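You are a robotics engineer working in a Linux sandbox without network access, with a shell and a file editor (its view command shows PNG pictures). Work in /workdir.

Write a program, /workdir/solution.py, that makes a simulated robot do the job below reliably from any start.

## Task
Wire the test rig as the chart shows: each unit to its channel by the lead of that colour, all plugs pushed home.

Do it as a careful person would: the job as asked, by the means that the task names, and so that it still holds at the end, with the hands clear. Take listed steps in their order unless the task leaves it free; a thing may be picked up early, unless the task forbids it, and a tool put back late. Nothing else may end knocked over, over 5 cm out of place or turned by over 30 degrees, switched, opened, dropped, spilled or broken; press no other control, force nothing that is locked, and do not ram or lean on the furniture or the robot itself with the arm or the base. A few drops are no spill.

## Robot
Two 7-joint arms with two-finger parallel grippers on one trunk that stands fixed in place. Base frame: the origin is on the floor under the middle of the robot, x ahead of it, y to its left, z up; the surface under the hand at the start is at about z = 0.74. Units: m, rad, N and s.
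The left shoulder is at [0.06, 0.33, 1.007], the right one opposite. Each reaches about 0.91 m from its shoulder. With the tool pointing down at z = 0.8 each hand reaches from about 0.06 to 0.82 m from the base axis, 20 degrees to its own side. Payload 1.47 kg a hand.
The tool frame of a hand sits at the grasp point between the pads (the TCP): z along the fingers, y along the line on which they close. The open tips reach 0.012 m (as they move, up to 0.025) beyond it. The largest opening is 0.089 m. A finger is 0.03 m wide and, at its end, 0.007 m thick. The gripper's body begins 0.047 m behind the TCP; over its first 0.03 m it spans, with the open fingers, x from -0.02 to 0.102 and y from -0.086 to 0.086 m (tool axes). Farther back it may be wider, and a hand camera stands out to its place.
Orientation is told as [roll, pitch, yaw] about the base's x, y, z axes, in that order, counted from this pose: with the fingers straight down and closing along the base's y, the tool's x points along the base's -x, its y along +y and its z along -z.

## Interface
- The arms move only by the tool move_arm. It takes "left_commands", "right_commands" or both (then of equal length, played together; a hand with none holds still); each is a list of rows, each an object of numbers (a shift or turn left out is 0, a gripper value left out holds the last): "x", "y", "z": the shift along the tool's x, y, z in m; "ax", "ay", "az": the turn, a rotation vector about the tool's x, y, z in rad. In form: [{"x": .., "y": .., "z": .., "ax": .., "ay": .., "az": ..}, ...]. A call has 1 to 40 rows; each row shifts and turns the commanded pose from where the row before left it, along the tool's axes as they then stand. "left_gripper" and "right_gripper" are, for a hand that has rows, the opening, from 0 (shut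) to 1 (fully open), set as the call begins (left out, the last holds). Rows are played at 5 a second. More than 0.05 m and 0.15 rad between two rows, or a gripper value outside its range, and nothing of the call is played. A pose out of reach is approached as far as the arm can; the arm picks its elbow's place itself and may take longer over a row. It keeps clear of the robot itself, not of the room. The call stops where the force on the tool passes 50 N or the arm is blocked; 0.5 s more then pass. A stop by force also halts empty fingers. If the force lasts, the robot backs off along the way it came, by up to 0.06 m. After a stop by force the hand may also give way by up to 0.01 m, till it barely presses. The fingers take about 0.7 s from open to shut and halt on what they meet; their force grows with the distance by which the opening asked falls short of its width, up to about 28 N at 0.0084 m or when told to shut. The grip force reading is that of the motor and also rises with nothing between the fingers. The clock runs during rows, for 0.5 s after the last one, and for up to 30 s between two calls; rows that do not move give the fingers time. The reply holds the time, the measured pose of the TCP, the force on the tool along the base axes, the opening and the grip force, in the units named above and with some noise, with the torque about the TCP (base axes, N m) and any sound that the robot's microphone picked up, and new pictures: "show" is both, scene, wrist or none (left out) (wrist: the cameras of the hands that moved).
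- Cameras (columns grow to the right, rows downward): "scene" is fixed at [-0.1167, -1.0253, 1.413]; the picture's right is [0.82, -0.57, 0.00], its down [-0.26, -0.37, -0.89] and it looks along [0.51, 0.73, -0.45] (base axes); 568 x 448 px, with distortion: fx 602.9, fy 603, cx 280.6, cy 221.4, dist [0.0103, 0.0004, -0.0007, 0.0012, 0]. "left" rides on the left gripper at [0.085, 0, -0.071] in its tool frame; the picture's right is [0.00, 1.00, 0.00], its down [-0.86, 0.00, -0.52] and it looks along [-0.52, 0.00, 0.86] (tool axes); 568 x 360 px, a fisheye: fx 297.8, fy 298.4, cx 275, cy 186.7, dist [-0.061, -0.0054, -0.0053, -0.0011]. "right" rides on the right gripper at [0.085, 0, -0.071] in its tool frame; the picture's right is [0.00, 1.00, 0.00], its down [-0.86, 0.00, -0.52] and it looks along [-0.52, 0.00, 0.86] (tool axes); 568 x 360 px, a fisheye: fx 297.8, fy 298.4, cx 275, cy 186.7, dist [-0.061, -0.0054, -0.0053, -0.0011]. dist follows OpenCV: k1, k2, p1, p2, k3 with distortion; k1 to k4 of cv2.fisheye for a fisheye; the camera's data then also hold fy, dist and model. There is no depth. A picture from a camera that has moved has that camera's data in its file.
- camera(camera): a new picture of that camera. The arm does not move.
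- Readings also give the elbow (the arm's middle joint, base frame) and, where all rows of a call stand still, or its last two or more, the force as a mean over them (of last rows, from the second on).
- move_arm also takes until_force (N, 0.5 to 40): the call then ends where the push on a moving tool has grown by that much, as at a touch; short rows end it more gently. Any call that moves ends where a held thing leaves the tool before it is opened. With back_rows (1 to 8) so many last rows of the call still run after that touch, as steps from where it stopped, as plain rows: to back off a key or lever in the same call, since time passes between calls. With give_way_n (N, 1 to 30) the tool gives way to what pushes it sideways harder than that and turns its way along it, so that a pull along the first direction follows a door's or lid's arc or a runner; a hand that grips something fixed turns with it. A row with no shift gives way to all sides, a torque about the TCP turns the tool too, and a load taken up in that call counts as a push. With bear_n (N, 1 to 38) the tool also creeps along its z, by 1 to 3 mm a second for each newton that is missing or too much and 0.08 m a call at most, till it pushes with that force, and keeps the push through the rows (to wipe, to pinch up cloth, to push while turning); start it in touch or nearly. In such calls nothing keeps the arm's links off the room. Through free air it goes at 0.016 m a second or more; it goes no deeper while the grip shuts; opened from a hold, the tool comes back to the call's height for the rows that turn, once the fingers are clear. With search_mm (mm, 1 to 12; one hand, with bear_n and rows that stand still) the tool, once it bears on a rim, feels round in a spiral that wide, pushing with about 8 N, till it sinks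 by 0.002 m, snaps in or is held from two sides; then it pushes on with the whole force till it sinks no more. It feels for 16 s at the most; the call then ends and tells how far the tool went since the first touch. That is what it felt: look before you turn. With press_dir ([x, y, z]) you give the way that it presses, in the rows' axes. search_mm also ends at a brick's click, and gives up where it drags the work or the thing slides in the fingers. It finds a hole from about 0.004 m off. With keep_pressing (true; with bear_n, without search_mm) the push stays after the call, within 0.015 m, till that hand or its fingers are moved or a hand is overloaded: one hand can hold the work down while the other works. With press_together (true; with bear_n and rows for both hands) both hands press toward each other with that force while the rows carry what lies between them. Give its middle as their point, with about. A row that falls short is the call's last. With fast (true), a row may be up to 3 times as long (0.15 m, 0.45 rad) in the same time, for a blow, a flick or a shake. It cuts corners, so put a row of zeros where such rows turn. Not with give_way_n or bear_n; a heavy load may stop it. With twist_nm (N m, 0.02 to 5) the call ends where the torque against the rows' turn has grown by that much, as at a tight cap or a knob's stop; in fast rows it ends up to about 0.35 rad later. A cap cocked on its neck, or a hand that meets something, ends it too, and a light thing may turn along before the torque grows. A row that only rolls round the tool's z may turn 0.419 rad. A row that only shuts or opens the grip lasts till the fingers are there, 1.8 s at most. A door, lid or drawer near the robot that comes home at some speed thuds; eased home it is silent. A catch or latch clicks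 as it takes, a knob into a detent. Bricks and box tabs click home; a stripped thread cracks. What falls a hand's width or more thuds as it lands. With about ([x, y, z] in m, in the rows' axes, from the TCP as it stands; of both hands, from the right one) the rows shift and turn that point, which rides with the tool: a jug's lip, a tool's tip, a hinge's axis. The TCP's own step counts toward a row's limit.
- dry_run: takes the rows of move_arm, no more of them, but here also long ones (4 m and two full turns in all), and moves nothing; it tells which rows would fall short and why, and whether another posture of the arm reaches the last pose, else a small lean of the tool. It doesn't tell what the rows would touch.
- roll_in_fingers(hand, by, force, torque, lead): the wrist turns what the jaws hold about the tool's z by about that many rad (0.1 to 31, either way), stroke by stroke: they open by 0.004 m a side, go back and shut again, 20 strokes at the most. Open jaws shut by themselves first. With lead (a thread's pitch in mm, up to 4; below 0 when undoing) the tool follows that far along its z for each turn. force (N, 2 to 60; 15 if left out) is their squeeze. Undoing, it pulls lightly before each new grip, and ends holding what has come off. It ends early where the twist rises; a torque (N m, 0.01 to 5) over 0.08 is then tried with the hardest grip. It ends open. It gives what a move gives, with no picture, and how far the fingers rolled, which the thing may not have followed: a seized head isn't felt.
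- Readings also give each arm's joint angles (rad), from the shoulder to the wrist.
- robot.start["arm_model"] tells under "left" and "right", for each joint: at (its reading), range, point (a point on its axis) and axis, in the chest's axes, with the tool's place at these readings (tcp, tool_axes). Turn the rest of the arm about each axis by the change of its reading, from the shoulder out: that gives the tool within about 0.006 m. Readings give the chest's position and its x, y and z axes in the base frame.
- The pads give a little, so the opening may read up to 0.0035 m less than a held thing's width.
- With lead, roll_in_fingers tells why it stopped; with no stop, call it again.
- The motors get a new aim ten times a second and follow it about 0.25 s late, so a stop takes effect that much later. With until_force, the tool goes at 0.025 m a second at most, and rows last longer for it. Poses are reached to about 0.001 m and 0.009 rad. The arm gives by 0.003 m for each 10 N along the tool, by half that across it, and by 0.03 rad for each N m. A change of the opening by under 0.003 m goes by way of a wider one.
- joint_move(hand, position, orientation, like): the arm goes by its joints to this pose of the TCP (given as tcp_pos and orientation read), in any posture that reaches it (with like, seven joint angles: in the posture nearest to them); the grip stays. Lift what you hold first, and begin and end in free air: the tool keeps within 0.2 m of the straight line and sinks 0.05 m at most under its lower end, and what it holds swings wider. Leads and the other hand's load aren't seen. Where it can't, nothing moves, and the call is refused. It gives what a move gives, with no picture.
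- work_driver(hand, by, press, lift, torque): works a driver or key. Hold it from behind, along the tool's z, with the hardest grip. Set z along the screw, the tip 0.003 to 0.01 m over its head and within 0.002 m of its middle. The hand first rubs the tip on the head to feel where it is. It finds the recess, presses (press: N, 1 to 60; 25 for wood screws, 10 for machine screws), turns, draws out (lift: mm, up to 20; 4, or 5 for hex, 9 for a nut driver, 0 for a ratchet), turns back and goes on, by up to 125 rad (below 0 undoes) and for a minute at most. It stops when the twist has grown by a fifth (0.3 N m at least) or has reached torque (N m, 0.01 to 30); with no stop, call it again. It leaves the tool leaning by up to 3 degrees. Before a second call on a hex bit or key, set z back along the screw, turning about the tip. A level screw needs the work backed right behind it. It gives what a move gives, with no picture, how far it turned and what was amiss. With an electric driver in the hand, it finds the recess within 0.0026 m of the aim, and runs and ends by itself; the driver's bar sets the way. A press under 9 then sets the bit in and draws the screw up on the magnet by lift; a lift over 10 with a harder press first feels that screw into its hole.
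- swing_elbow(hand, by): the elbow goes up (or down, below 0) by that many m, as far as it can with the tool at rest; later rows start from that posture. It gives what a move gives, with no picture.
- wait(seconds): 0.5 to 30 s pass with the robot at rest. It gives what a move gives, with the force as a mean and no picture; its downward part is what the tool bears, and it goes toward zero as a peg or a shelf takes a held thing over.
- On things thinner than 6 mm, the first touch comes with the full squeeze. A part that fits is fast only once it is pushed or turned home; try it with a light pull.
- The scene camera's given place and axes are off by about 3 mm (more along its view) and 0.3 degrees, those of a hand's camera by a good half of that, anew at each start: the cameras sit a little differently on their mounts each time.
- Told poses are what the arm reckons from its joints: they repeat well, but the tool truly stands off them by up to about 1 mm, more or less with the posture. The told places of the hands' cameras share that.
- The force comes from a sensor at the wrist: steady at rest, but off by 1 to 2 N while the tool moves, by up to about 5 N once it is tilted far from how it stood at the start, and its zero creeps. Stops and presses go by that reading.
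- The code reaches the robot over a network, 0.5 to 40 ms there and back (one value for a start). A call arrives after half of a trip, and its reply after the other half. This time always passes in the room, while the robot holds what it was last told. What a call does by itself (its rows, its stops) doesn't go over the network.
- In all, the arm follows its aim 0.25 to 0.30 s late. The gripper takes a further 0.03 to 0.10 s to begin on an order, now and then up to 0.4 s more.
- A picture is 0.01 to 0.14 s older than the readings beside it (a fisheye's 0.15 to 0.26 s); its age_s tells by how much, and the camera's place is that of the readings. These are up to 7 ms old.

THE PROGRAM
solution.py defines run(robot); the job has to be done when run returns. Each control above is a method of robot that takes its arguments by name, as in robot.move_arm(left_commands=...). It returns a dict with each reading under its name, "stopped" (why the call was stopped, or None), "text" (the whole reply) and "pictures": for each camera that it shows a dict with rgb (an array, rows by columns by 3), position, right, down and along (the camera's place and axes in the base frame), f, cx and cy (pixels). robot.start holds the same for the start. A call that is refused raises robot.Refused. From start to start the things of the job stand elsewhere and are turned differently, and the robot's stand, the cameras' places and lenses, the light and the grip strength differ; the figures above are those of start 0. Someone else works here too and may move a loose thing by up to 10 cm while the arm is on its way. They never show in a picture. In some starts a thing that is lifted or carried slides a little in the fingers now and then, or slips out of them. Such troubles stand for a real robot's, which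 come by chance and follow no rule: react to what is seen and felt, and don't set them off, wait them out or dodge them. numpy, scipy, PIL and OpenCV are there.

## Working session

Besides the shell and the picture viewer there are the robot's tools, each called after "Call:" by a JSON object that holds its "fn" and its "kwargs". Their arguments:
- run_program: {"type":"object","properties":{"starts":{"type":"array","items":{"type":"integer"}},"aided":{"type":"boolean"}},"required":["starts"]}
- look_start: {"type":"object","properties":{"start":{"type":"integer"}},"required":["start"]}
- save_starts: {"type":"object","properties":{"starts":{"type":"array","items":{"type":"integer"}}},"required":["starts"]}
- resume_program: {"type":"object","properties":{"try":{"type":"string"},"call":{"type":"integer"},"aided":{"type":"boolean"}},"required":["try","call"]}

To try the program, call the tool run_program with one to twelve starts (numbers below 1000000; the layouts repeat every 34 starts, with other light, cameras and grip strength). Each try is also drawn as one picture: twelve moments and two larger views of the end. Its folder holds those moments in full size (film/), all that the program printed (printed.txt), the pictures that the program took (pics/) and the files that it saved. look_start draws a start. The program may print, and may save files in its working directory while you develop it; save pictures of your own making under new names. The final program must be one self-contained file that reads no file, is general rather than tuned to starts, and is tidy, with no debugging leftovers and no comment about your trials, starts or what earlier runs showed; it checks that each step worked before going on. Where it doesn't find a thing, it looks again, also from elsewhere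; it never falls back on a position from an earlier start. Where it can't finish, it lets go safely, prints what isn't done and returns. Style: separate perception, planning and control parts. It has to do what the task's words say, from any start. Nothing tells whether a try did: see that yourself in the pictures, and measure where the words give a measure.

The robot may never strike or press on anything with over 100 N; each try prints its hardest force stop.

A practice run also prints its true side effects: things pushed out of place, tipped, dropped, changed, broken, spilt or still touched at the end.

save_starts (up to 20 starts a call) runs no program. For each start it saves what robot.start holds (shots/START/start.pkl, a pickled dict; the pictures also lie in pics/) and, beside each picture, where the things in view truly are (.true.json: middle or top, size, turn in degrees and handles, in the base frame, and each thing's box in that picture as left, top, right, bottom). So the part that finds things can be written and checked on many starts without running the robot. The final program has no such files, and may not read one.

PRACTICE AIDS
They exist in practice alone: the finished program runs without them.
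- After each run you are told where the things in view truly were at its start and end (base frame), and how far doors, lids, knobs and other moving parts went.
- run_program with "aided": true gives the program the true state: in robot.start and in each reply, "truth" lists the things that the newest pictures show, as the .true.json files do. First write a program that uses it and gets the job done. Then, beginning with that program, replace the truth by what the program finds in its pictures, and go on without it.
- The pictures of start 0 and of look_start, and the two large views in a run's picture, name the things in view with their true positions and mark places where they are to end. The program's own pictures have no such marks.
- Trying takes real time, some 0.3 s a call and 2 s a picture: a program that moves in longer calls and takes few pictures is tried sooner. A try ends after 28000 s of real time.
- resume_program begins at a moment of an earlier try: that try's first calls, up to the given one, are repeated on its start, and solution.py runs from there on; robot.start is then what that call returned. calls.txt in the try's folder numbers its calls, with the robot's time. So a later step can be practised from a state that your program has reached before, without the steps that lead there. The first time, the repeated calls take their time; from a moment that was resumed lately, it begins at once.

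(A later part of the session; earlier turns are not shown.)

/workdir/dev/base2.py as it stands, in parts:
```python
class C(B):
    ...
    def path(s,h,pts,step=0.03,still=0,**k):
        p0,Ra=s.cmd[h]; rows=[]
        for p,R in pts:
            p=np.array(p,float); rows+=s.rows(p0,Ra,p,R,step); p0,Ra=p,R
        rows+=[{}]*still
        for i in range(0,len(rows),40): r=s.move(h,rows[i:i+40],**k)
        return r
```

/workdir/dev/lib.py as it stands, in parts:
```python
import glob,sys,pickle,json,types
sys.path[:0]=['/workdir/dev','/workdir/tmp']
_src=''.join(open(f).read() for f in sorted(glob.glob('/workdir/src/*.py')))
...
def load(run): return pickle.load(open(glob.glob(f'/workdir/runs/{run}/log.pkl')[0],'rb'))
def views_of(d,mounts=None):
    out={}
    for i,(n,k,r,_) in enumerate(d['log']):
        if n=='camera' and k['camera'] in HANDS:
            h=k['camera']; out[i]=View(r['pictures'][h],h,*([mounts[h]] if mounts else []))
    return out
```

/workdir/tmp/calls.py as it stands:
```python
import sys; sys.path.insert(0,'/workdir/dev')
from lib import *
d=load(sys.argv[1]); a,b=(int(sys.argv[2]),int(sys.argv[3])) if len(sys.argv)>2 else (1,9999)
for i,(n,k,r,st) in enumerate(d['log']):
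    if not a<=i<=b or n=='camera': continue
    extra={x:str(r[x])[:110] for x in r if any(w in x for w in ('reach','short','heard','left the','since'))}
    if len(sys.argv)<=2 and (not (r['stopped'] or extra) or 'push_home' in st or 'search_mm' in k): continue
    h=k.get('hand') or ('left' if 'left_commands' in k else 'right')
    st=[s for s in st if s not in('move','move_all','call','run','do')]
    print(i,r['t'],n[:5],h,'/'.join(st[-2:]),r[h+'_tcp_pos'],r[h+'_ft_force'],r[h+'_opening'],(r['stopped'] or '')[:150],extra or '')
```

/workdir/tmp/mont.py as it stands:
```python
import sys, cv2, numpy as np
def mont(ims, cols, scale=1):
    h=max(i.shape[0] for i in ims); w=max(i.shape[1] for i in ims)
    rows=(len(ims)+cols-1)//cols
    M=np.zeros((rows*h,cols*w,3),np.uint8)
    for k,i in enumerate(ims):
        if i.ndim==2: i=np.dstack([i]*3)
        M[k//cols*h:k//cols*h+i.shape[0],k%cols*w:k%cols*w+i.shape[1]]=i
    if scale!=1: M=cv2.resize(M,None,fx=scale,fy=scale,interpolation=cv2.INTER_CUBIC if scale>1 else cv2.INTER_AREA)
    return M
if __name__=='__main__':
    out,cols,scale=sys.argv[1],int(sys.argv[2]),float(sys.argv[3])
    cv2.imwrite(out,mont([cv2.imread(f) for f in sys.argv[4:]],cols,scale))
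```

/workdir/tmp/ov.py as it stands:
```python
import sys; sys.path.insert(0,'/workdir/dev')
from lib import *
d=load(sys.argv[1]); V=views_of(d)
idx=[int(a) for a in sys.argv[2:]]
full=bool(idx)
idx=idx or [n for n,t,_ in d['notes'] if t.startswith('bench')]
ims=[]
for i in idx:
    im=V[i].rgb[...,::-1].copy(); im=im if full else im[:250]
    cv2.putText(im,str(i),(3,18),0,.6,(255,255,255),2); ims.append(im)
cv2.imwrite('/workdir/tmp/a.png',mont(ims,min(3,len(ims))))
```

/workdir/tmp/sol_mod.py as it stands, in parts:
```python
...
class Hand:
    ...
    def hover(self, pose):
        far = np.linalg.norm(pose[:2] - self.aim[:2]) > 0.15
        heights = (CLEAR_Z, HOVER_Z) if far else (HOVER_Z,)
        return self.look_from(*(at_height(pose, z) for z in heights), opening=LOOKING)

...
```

Call:
{"fn": "run_program", "kwargs": {"starts": [1,6,21,2,5,23], "aided": true}}

```text
start 1: the program ran to its end; ended at 344 s after 227 calls; force stops 0; side effects: none; picture: runs/011_start1/film.png
truly, at the start (base frame, m): red lead middle [0.361, 0.313, 0.743]; red plug middle [0.488, 0.304, 0.747], turned -113.0 degrees; red plug middle [0.457, 0.23, 0.747], turned -113.0 degrees; blue lead middle [0.342, 0.126, 0.743]; blue plug middle [0.468, 0.136, 0.747], turned -104.0 degrees; blue plug middle [0.449, 0.059, 0.747], turned -104.0 degrees; yellow lead middle [0.338, -0.072, 0.743]; yellow plug middle [0.456, -0.025, 0.747], turned -87.0 degrees; yellow plug middle [0.46, -0.105, 0.747], turned -87.0 degrees; green lead middle [0.342, -0.219, 0.743]; green plug middle [0.457, -0.166, 0.747], turned -84.0 degrees; green plug middle [0.465, -0.246, 0.747], turned -84.0 degrees
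truly, at the end (base frame, m): red lead middle [0.441, -0.017, 0.758]; red plug middle [0.552, 0.085, 0.78], turned -90.0 degrees; red plug middle [0.552, -0.12, 0.78], turned -90.0 degrees; blue lead middle [0.451, 0.113, 0.757]; blue plug middle [0.552, 0.24, 0.78], turned -90.0 degrees; blue plug middle [0.552, -0.015, 0.78], turned -90.0 degrees; yellow lead middle [0.453, -0.096, 0.758]; yellow plug middle [0.552, 0.035, 0.78], turned -90.0 degrees; yellow plug middle [0.552, -0.23, 0.78], turned -90.0 degrees; green lead middle [0.443, 0.243, 0.758]; green plug middle [0.552, 0.35, 0.78], turned -90.0 degrees; green plug middle [0.552, 0.135, 0.78], turned -90.0 degrees; pony middle [0.347, -0.524, 0.787], turned -90.0 degrees; pony middle [0.397, -0.524, 0.787], turned -90.0 degrees; pony middle [0.347, -0.59, 0.787], turned -90.0 degrees; pony middle [0.397, -0.59, 0.787], turned -90.0 degrees
seated 8 t 344.5
real time 636

start 6: the program ran to its end; ended at 297 s after 193 calls; force stops 0; side effects: none; picture: runs/011_start6/film.png
truly, at the start (base frame, m): red lead middle [0.283, 0.226, 0.743]; red plug middle [0.402, 0.273, 0.747], turned -87.0 degrees; red plug middle [0.406, 0.193, 0.747], turned -87.0 degrees; blue lead middle [0.285, 0.05, 0.743]; blue plug middle [0.406, 0.09, 0.747], turned -90.0 degrees; blue plug middle [0.406, 0.01, 0.747], turned -90.0 degrees; yellow lead middle [0.313, -0.184, 0.744]; yellow plug middle [0.414, -0.106, 0.747], turned -71.0 degrees; yellow plug middle [0.44, -0.182, 0.747], turned -71.0 degrees; green lead middle [0.254, -0.22, 0.743]; green plug middle [0.374, -0.258, 0.748], turned -126.0 degrees; green plug middle [0.327, -0.323, 0.747], turned -126.0 degrees; wiring chart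 middle [0.762, -0.108, 0.873], turned -92.0 degrees
truly, at the end (base frame, m): red lead middle [0.391, -0.115, 0.758]; red plug middle [0.502, -0.015, 0.78], turned -90.0 degrees; red plug middle [0.502, -0.22, 0.78], turned -90.0 degrees; blue lead middle [0.401, 0.015, 0.757]; blue plug middle [0.502, 0.14, 0.78], turned -90.0 degrees; blue plug middle [0.502, -0.115, 0.78], turned -90.0 degrees; yellow lead middle [0.403, -0.196, 0.757]; yellow plug middle [0.502, -0.065, 0.78], turned -90.0 degrees; yellow plug middle [0.502, -0.33, 0.78], turned -90.0 degrees; green lead middle [0.395, 0.149, 0.767]; green plug middle [0.502, 0.035, 0.78], turned -90.0 degrees; green plug middle [0.502, 0.25, 0.78], turned -90.0 degrees; pony middle [0.297, -0.624, 0.787], turned -90.0 degrees; pony middle [0.347, -0.624, 0.787], turned -90.0 degrees; pony middle [0.297, -0.69, 0.787], turned -90.0 degrees; pony middle [0.347, -0.69, 0.787], turned -90.0 degrees
seated 8 t 297.0
real time 634

start 21: the program ran to its end; ended at 334 s after 214 calls; force stops 0; side effects: none; picture: runs/011_start21/film.png
truly, at the start (base frame, m): red lead middle [0.305, 0.26, 0.741]; red plug middle [0.394, 0.35, 0.747], turned -63.0 degrees; red plug middle [0.43, 0.279, 0.747], turned -63.0 degrees; blue lead middle [0.39, 0.192, 0.743]; blue plug middle [0.522, 0.191, 0.747], turned -122.0 degrees; blue plug middle [0.48, 0.123, 0.747], turned -122.0 degrees; yellow lead middle [0.43, 0.011, 0.743]; yellow plug middle [0.547, 0.06, 0.747], turned -86.0 degrees; yellow plug middle [0.553, -0.02, 0.747], turned -86.0 degrees; green lead middle [0.412, -0.141, 0.743]; green plug middle [0.536, -0.116, 0.747], turned -97.0 degrees; green plug middle [0.526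, -0.196, 0.747], turned -97.0 degrees
truly, at the end (base frame, m): red lead middle [0.49, 0.033, 0.758]; red plug middle [0.602, 0.135, 0.78], turned -90.0 degrees; red plug middle [0.602, -0.07, 0.78], turned -90.0 degrees; blue lead middle [0.502, 0.157, 0.758]; blue plug middle [0.602, 0.29, 0.78], turned -90.0 degrees; blue plug middle [0.602, 0.035, 0.78], turned -90.0 degrees; yellow lead middle [0.503, -0.046, 0.757]; yellow plug middle [0.602, 0.085, 0.78], turned -90.0 degrees; yellow plug middle [0.602, -0.18, 0.78], turned -90.0 degrees; green lead middle [0.494, 0.301, 0.758]; green plug middle [0.602, 0.4, 0.78], turned -90.0 degrees; green plug middle [0.602, 0.185, 0.78], turned -90.0 degrees; pony middle [0.397, -0.474, 0.787], turned -90.0 degrees; pony middle [0.397, -0.54, 0.787], turned -90.0 degrees; pony middle [0.447, -0.474, 0.787], turned -90.0 degrees; pony middle [0.447, -0.54, 0.787], turned -90.0 degrees
seated 8 t 333.8
real time 647

start 2: the program ran to its end; ended at 330 s after 213 calls; force stops 0; side effects: none; picture: runs/011_start2/film.png
truly, at the start (base frame, m): red lead middle [0.323, 0.265, 0.743]; red plug middle [0.431, 0.331, 0.747], turned -77.0 degrees; red plug middle [0.449, 0.253, 0.747], turned -77.0 degrees; blue lead middle [0.292, 0.104, 0.743]; blue plug middle [0.417, 0.125, 0.747], turned -99.0 degrees; blue plug middle [0.405, 0.046, 0.747], turned -99.0 degrees; yellow lead middle [0.254, 0.044, 0.744]; yellow plug middle [0.375, 0.084, 0.747], turned -90.0 degrees; yellow plug middle [0.375, 0.004, 0.747], turned -90.0 degrees; green lead middle [0.265, -0.226, 0.743]; green plug middle [0.388, -0.196, 0.747], turned -95.0 degrees; green plug middle [0.382, -0.276, 0.747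], turned -95.0 degrees
truly, at the end (base frame, m): red lead middle [0.391, -0.066, 0.757]; red plug middle [0.502, 0.035, 0.78], turned -90.0 degrees; red plug middle [0.502, -0.17, 0.78], turned -90.0 degrees; blue lead middle [0.401, 0.064, 0.758]; blue plug middle [0.502, 0.19, 0.78], turned -90.0 degrees; blue plug middle [0.502, -0.065, 0.78], turned -90.0 degrees; yellow lead middle [0.403, -0.147, 0.757]; yellow plug middle [0.502, -0.015, 0.78], turned -90.0 degrees; yellow plug middle [0.502, -0.28, 0.78], turned -90.0 degrees; green lead middle [0.393, 0.193, 0.758]; green plug middle [0.502, 0.3, 0.78], turned -90.0 degrees; green plug middle [0.502, 0.085, 0.78], turned -90.0 degrees; pony middle [0.297, -0.574, 0.787], turned -90.0 degrees; pony middle [0.347, -0.574, 0.787], turned -90.0 degrees; pony middle [0.297, -0.64, 0.787], turned -90.0 degrees; pony middle [0.347, -0.64, 0.787], turned -90.0 degrees
seated 8 t 329.8
real time 831

start 5: the program ran to its end; ended at 634 s after 415 calls; force stops 0; side effects: none; picture: runs/011_start5/film.png
truly, at the start (base frame, m): red lead middle [0.295, 0.179, 0.74]; red plug middle [0.414, 0.221, 0.747], turned -89.0 degrees; red plug middle [0.416, 0.141, 0.748], turned -88.0 degrees; blue lead middle [0.398, 0.137, 0.743]; blue plug middle [0.507, 0.203, 0.747], turned -77.0 degrees; blue plug middle [0.524, 0.125, 0.747], turned -79.0 degrees; yellow lead middle [0.362, 0.061, 0.744]; yellow plug middle [0.488, 0.051, 0.748], turned -113.0 degrees; yellow plug middle [0.457, -0.024, 0.747], turned -112.0 degrees; green lead middle [0.432, -0.199, 0.743]; green plug middle [0.558, -0.185, 0.747], turned -102.0 degrees; green plug middle [0.541, -0.263, 0.747], turned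 -102.0 degrees
truly, at the end (base frame, m): red lead middle [0.491, -0.017, 0.758]; red plug middle [0.602, 0.085, 0.78], turned -90.0 degrees; red plug middle [0.602, -0.12, 0.78], turned -90.0 degrees; blue lead middle [0.5, 0.114, 0.759]; blue plug middle [0.602, 0.24, 0.78], turned -89.0 degrees; blue plug middle [0.602, -0.015, 0.78], turned -91.0 degrees; yellow lead middle [0.503, -0.097, 0.757]; yellow plug middle [0.602, 0.035, 0.78], turned -90.0 degrees; yellow plug middle [0.602, -0.23, 0.78], turned -90.0 degrees; green lead middle [0.434, 0.29, 0.754]; green plug middle [0.602, 0.35, 0.78], turned -90.0 degrees; green plug middle [0.397, 0.121, 0.75], turned -137.0 degrees; pony middle [0.397, -0.524, 0.787], turned -90.0 degrees; pony middle [0.397, -0.59, 0.787], turned -90.0 degrees; pony middle [0.447, -0.524, 0.787], turned -90.0 degrees; pony middle [0.447, -0.59, 0.787], turned -90.0 degrees
Not done: too many tries
seated 7 t 633.7
real time 1176

start 23: the program ran to its end; ended at 462 s after 300 calls; force stops 3, the hardest at 71 N; side effects: none; picture: runs/011_start23/film.png
truly, at the start (base frame, m): red lead middle [0.301, 0.167, 0.743]; red plug middle [0.377, 0.269, 0.747], turned -55.0 degrees; red plug middle [0.422, 0.203, 0.747], turned -57.0 degrees; blue lead middle [0.3, 0.103, 0.745]; blue plug middle [0.42, 0.137, 0.748], turned -95.0 degrees; blue plug middle [0.42, 0.057, 0.747], turned -91.0 degrees; yellow lead middle [0.316, -0.114, 0.744]; yellow plug middle [0.385, -0.005, 0.747], turned -52.0 degrees; yellow plug middle [0.437, -0.073, 0.747], turned -52.0 degrees; green lead middle [0.279, -0.123, 0.743]; green plug middle [0.393, -0.166, 0.747], turned -127.0 degrees; green plug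 middle [0.35, -0.233, 0.747], turned -129.0 degrees; wiring chart middle [0.763, 0.04, 0.873], turned -86.0 degrees
truly, at the end (base frame, m): red lead middle [0.407, -0.028, 0.772]; red plug middle [0.501, 0.035, 0.78], turned -90.0 degrees; red plug middle [0.502, -0.17, 0.78], turned -91.0 degrees; blue lead middle [0.4, 0.064, 0.758]; blue plug middle [0.502, 0.19, 0.78], turned -90.0 degrees; blue plug middle [0.502, -0.065, 0.78], turned -90.0 degrees; yellow lead middle [0.403, -0.145, 0.757]; yellow plug middle [0.502, -0.015, 0.78], turned -90.0 degrees; yellow plug middle [0.502, -0.28, 0.78], turned -90.0 degrees; green lead middle [0.442, 0.17, 0.777]; green plug middle [0.502, 0.3, 0.78], turned -117.0 degrees; green plug middle [0.502, 0.085, 0.78], turned 90.0 degrees; pony middle [0.297, -0.574, 0.787], turned -90.0 degrees; pony middle [0.347, -0.574, 0.787], turned -90.0 degrees; pony middle [0.297, -0.64, 0.787], turned -90.0 degrees; pony middle [0.347, -0.64, 0.787], turned -90.0 degrees
seated 8 t 461.5
real time 1074
```

```bash
cd /workdir; cat > tmp/sum.py <<'E'
import sys,glob,re
for run in sys.argv[1:]:
  for f in sorted(glob.glob(f'/workdir/runs/{run}/notes.txt')):
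    out=[]
    for l in open(f):
        l=l.strip()
        if re.match(r'\d+ (bench|before|paired|rig|pushed.*snap|hover.*True|closed True opening 0.01[45])',l) or not l: continue
        m=re.match(r'(\d+) MOVE (\w+) (\w)\w+ (\w)\w+ (\S+) -> (.*)',l)
        if m: out.append(f'|{m[1]} {m[3].upper()}{m[4]}'+(m[6] if len(m[6])<3 else f'{m[5]}>{m[6]}'))
        else: out.append('['+l.split(' ',1)[1][:75]+']')
    print(f.split('/')[-2],' '.join(out))
E
python3 tmp/sum.py '011_*'; for s in 5 23; do python3 tmp/calls.py 011_start$s | grep -v 'feel' | cut -c1-230; done; python3 tmp/ov.py 011_start23
```

```text
011_start1 |21 Lr(0.11,0.18,-0.4)>(0.22,0.22,0.0) |36 Ry(0.12,-0.09,0.1)>(0.22,-0.13,0.0) |52 Rb5 |69 Lb1 |87 Rg(0.11,-0.31,0.1)>(0.22,-0.36,0.0) |103 Rg(0.12,-0.23,0.1)>(0.22,-0.28,0.0) |118 Ly4 |136 Ry7 |154 Lr6 |172 Lr3 |189 Lg0 |207 Rg2
011_start2 |21 Rg(0.14,-0.28,-0.1)>(0.22,-0.34,0.0) |37 Rg(0.14,-0.21,0.1)>(0.22,-0.26,0.0) |52 Ry7 |69 Ly4 [not under the hand] |76 LT(0.16,-0.00,1.6)>(0.17,-0.08,1.6) [tug caught True 0.0031] |89 Ly4 |106 Lb1 |123 Rb5 |141 Lr6 |159 Lr3 |176 Lg0 |193 Rg2
011_start21 |21 Rg(0.10,-0.31,-0.2)>(0.22,-0.36,0.0) |37 Rg(0.09,-0.23,0.0)>(0.22,-0.27,0.0) |52 Ly4 |70 Ry7 |88 Lb5 |106 Lb1 [touch at depth 0.0014 force [-0.3  0.1  0.1]] [searched depth 0.0230 stopped in row 2 (left hand): it sank and bears again] |124 Lr6 [pushed depth 0.0216 heard  force [ 2.8 -2.4 -2.7]] |142 Lr3 |159 Lg0 |177 Rg(0.28,0.08,-1.9)>(0.22,0.07,0.0) |193 Lg2 [touch at depth 0.0021 force [-0.3  0.2  0.6]] [searched depth 0.0178 stopped in row 2 (left hand): it sank and bears again]
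011_start23 |21 Rg(0.17,-0.23,-0.7)>(0.22,-0.29,-0.0) |37 Rg(0.13,-0.18,-0.2)>(0.20,-0.24,-0.0) |52 Rg(0.19,-0.25,-0.6)>(0.22,-0.35,-0.0) |67 Ry4 |84 Ry7 |101 Lr(0.10,0.18,0.6)>(0.23,0.25,-0.0) |117 Lb1 |134 Rb5 |152 Rr6 |169 Lr3 |187 RT(0.21,-0.26,-1.3)>(0.23,-0.21,-1.3) [tug caught True 0.0032] |201 Rg(0.22,-0.26,-1.8)>(0.22,0.10,-0.0) |216 Lg0 [not under the hand] |223 LT(0.25,0.09,0.8)>(0.27,0.04,1.1) [tug caught True 0.0032] |236 Lg0 |253 Rg2 [BAD GRIP snared True] |266 LT(0.11,0.02,1.2)>(0.11,0.16,1.5) [tug caught True 0.0024] |280 Rg2
011_start5 |21 Rg(0.08,-0.32,-0.3)>(0.22,-0.37,-0.0) |37 Rg(0.07,-0.25,-0.1)>(0.20,-0.28,-0.0) |52 Ly4 [touch at depth 0.0021 force [-0.7  0.5  0.9]] [searched depth 0.0179 stopped in row 2 (left hand): it sank and bears again] |71 Ry7 |89 Lb1 |107 Lr(0.19,0.16,-0.0)>(0.22,0.22,-0.0) |122 Rb5 |140 LT(0.17,0.01,0.6)>(0.26,-0.06,0.6) [tug caught True 0.0027] |154 Lr3 [hover q 1.00 room 0.100 free False] |160 LT(0.18,0.05,0.0)>(0.26,0.05,0.0) [tug caught True 0.0035] |173 Lr3 [touch at depth 0.0024 force [0.1 0.8 0. ]] [searched depth 0.0253 stopped in row 2 (left hand): it sank and bears again] |191 Rr6 |209 Lg0 |228 Rg(0.28,0.07,-1.9)>(0.22,0.07,-0.0) |244 Lg2 [not under the hand] |251 LT(0.21,0.06,-1.1)>(0.23,0.11,-1.0) [tug caught True 0.0032] |264 Lg2 [not under the hand] |270 LT(0.23,0.11,-1.0)>(0.24,0.16,-0.9) [tug caught True 0.0032] |283 Lg2 [not under the hand] |289 LT(0.25,0.16,-0.9)>(0.27,0.20,-0.8) [tug caught True 0.0027] |302 Lg2 [not under the hand] |308 LT(0.27,0.21,2.0)>(0.23,0.25,1.1) [tug caught True 0.0032] |321 Lg2 [not under the hand] |327 LT(0.26,0.25,1.5)>(0.20,0.27,0.6) [tug caught True 0.0032] |340 Lg2 [not under the hand] |346 LT(0.23,0.27,1.5)>(0.18,0.29,0.6) [tug caught True 0.0027] |359 Lg2 [closed True opening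 0.0197 z 0.7667 asked 0.7670 pre 0.033] [BAD GRIP snared False] |371 LT(0.21,0.29,1.7)>(0.16,0.32,0.8) [tug caught True 0.0027] |384 Lg2 [touch at depth -0.0013 force [-1.3  1.3  0.4]] [searched depth 0.0088 stopped in row 2 (left hand): it sank and bears again] [pushed depth 0.0204 heard  force [ 5.2 -1.4 -6.6]] [pushed depth 0.0238 heard  force [-0.1  0.6 -2.3]] [INSERT FAILED opening 0.0149] |407 Lg2 [not under the hand]
011_start6 |21 Rg(0.15,-0.21,-0.6)>(0.22,-0.31,0.0) |36 Ry4 |53 Ry7 |70 Lb1 |88 Rb5 |106 Rr6 |123 Lr3 |141 RT(0.20,-0.24,-1.3)>(0.21,-0.19,-1.3) [tug caught False 0.0] |153 Rg2 [touch at depth 0.0022 force [-0.3 -0.1  0.8]] [searched depth 0.0128 stopped in row 2 (right hand): it sank and bears agai] |171 Lg0 [slide back] [touch at depth 0.0019 force [-0.9  0.   0.9]] [searched depth 0.0163 stopped in row 2 (left hand): it sank and bears again]
243 375.7 move_ right look_over/look_from [0.4836, 0.0584, 1.0318] [0.2, -0.2, -0.2] 0.0888  {'heard': 'thud'}
259 390.9 move_ right close_at/grip [0.3847, -0.0652, 0.7712] [1.3, -0.4, 1.2] 0.0152 stopped in row 1 (right hand): the force on the tool passed its limit at 50 N (the readings are from after the stop); the commanded pose is now 
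273 412.2 move_ left tug/tug [0.4157, 0.0861, 0.7977] [4.7, -8.4, -1.0] 0.002 stopped in row 12 (left hand): the force on the tool passed its limit at 63 N (the readings are from after the stop); the commanded pose is now the me 
277 424.4 move_ left look_over/rise [0.4115, 0.0688, 0.8743] [6.4, -9.2, -14.8] 0.0288 stopped in row 5 (left hand): the force on the tool passed its limit at 71 N (the readings are from after the stop); the commanded pose is now 
```

View /workdir/tmp/a.png

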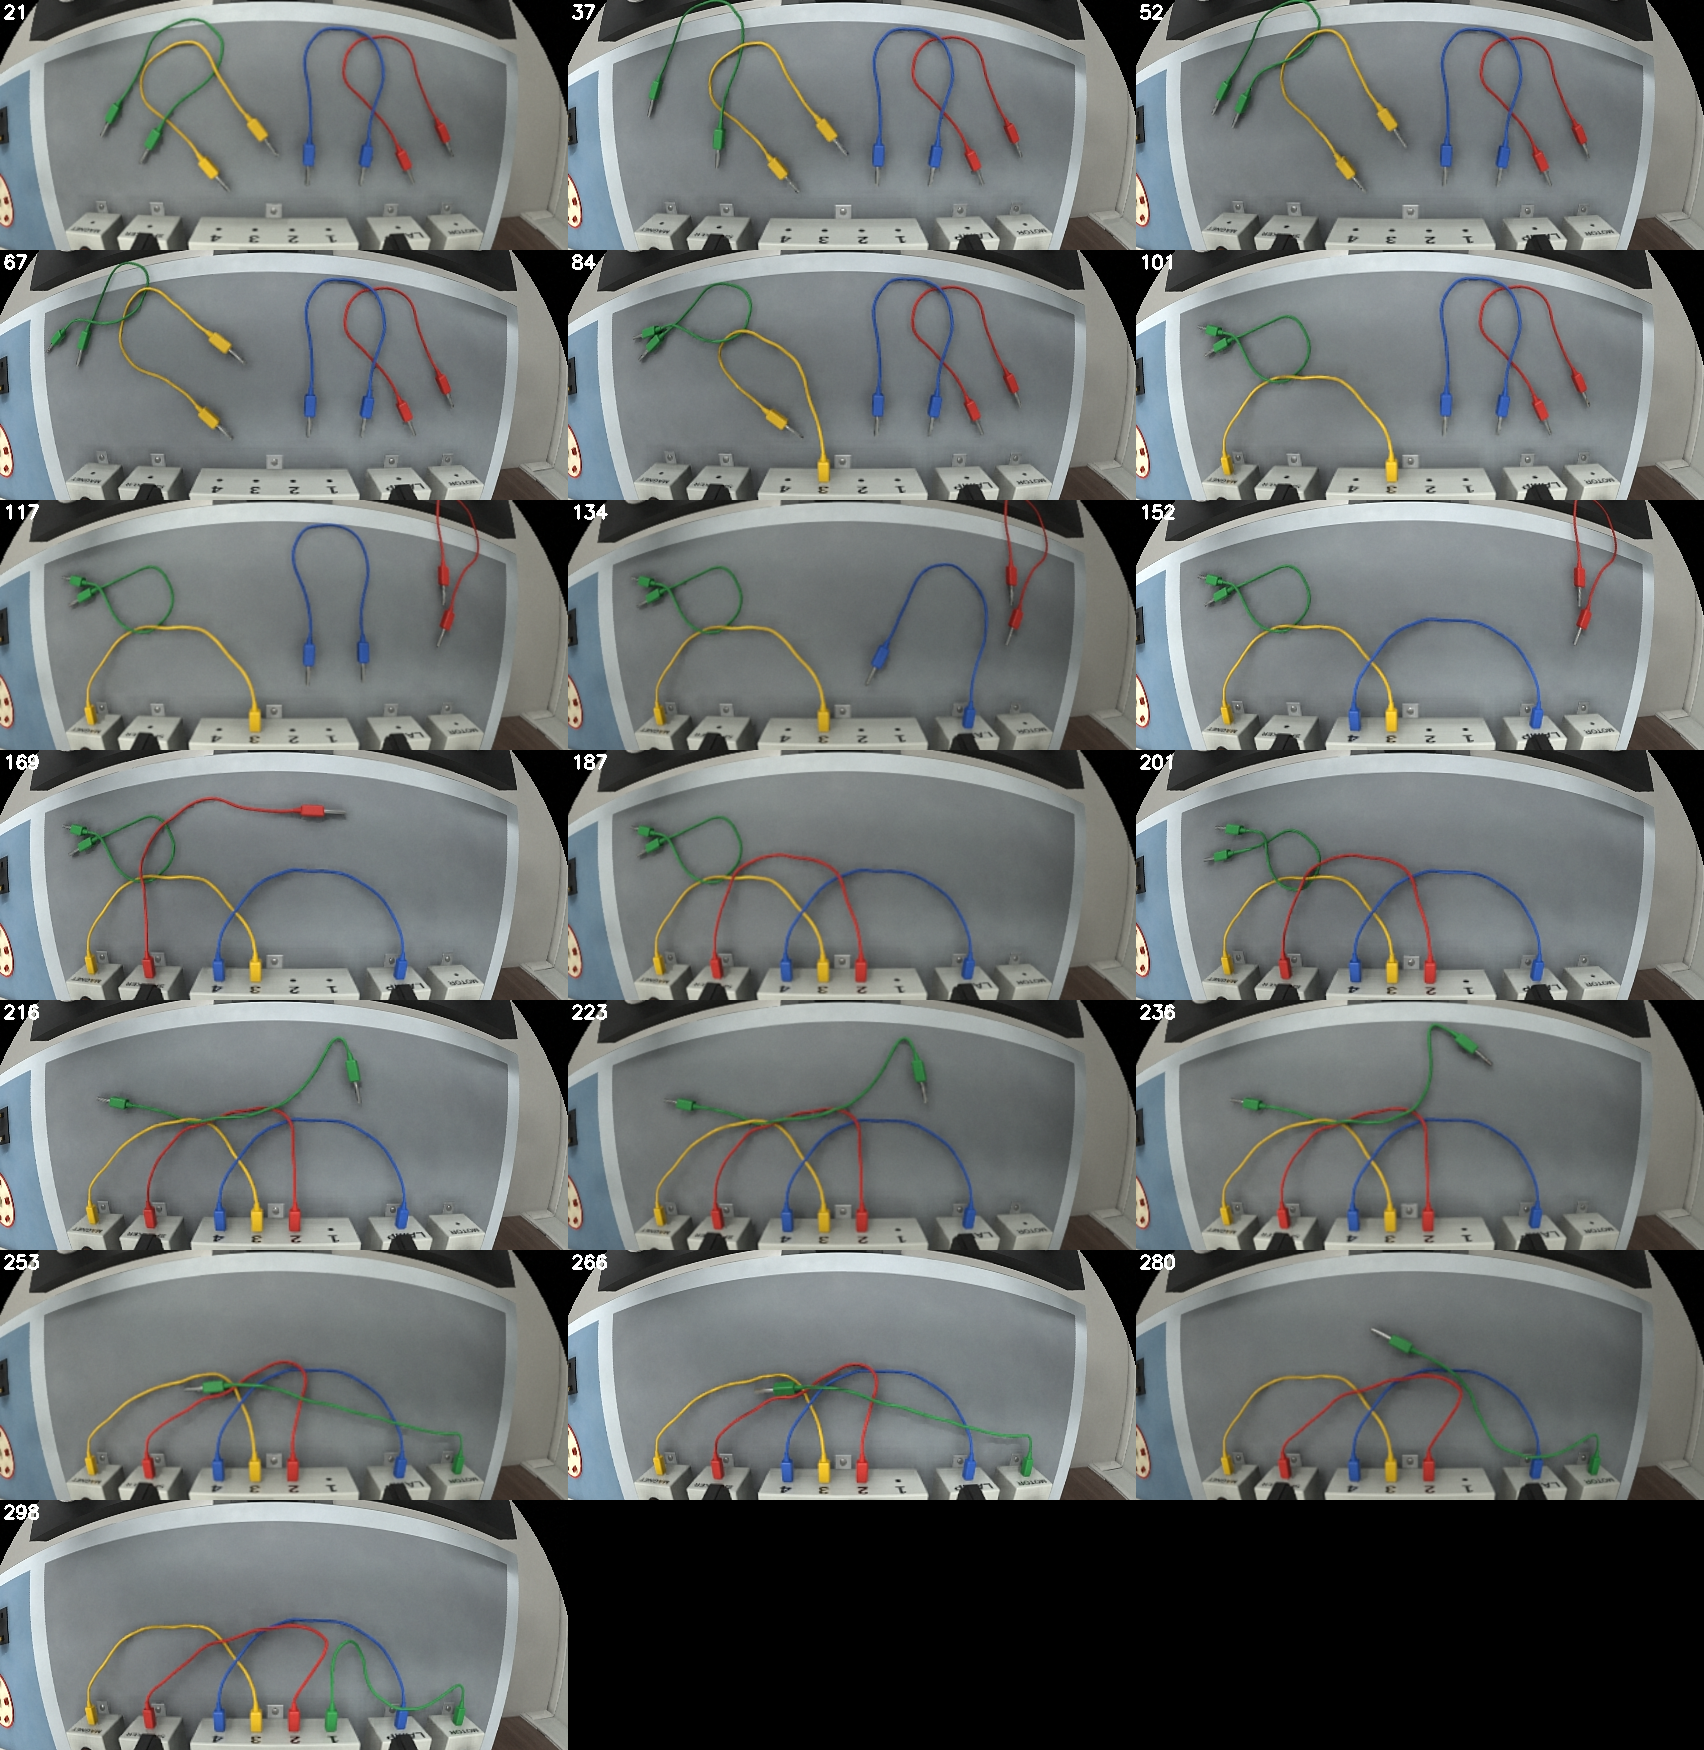

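```bash
cd /workdir && grep -n 'not under' runs/011_start{2,5,23}/notes.txt | cut -d: -f1,3 | tr '\n' ' '; python3 - <<'E'
import sys; sys.path.insert(0,'/workdir/dev')
from lib import *
ims=[]
for run,idx in (('011_start5',[228,244,247,266,285,323]),('011_start23',[219]),('011_start2',[69,72])):
    d=load(run); o,y,m=[x for n,t,x in d['notes'] if t=='rig'][0]; V=views_of(d,m)
    for i in idx:
        im=V[i].rgb[:300,:,::-1].copy(); cv2.putText(im,f'{run[4:]} {i}',(3,18),0,.6,(255,255,255),2); ims.append(im)
        T=d['log'][i][2]['truth']; T=T['things'] if isinstance(T,dict) else T
        if i in (247,266,219): print(i,[{k:v for k,v in t.items() if k not in('box','size')} for t in T if t['name']=='green plug' and t['centre'][2]<.77])
cv2.imwrite('/workdir/tmp/a.png',mont(ims,3))
E
```

```text
runs/011_start2/notes.txt:72 not under the hand runs/011_start5/notes.txt:247 not under the hand runs/011_start5/notes.txt:266 not under the hand runs/011_start5/notes.txt:285 not under the hand runs/011_start5/notes.txt:304 not under the hand runs/011_start5/notes.txt:323 not under the hand runs/011_start5/notes.txt:342 not under the hand runs/011_start5/notes.txt:409 not under the hand runs/011_start23/notes.txt:219 not under the hand 247 [{'name': 'green plug', 'centre': [0.44, 0.105, 0.75], 'yaw': -99.0, 'tilt': 90, 'foot_top_z': [0.74, 0.76]}]
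266 [{'name': 'green plug', 'centre': [0.419, 0.144, 0.75], 'yaw': -107.0, 'tilt': 90, 'foot_top_z': [0.74, 0.76]}]
219 [{'name': 'green plug', 'centre': [0.304, 0.113, 0.75], 'yaw': -77.0, 'tilt': 90, 'foot_top_z': [0.74, 0.76]}, {'name': 'green plug', 'centre': [0.325, -0.228, 0.747], 'yaw': -16.0, 'tilt': 90, 'foot_top_z': [0.74, 0.755]}]
```

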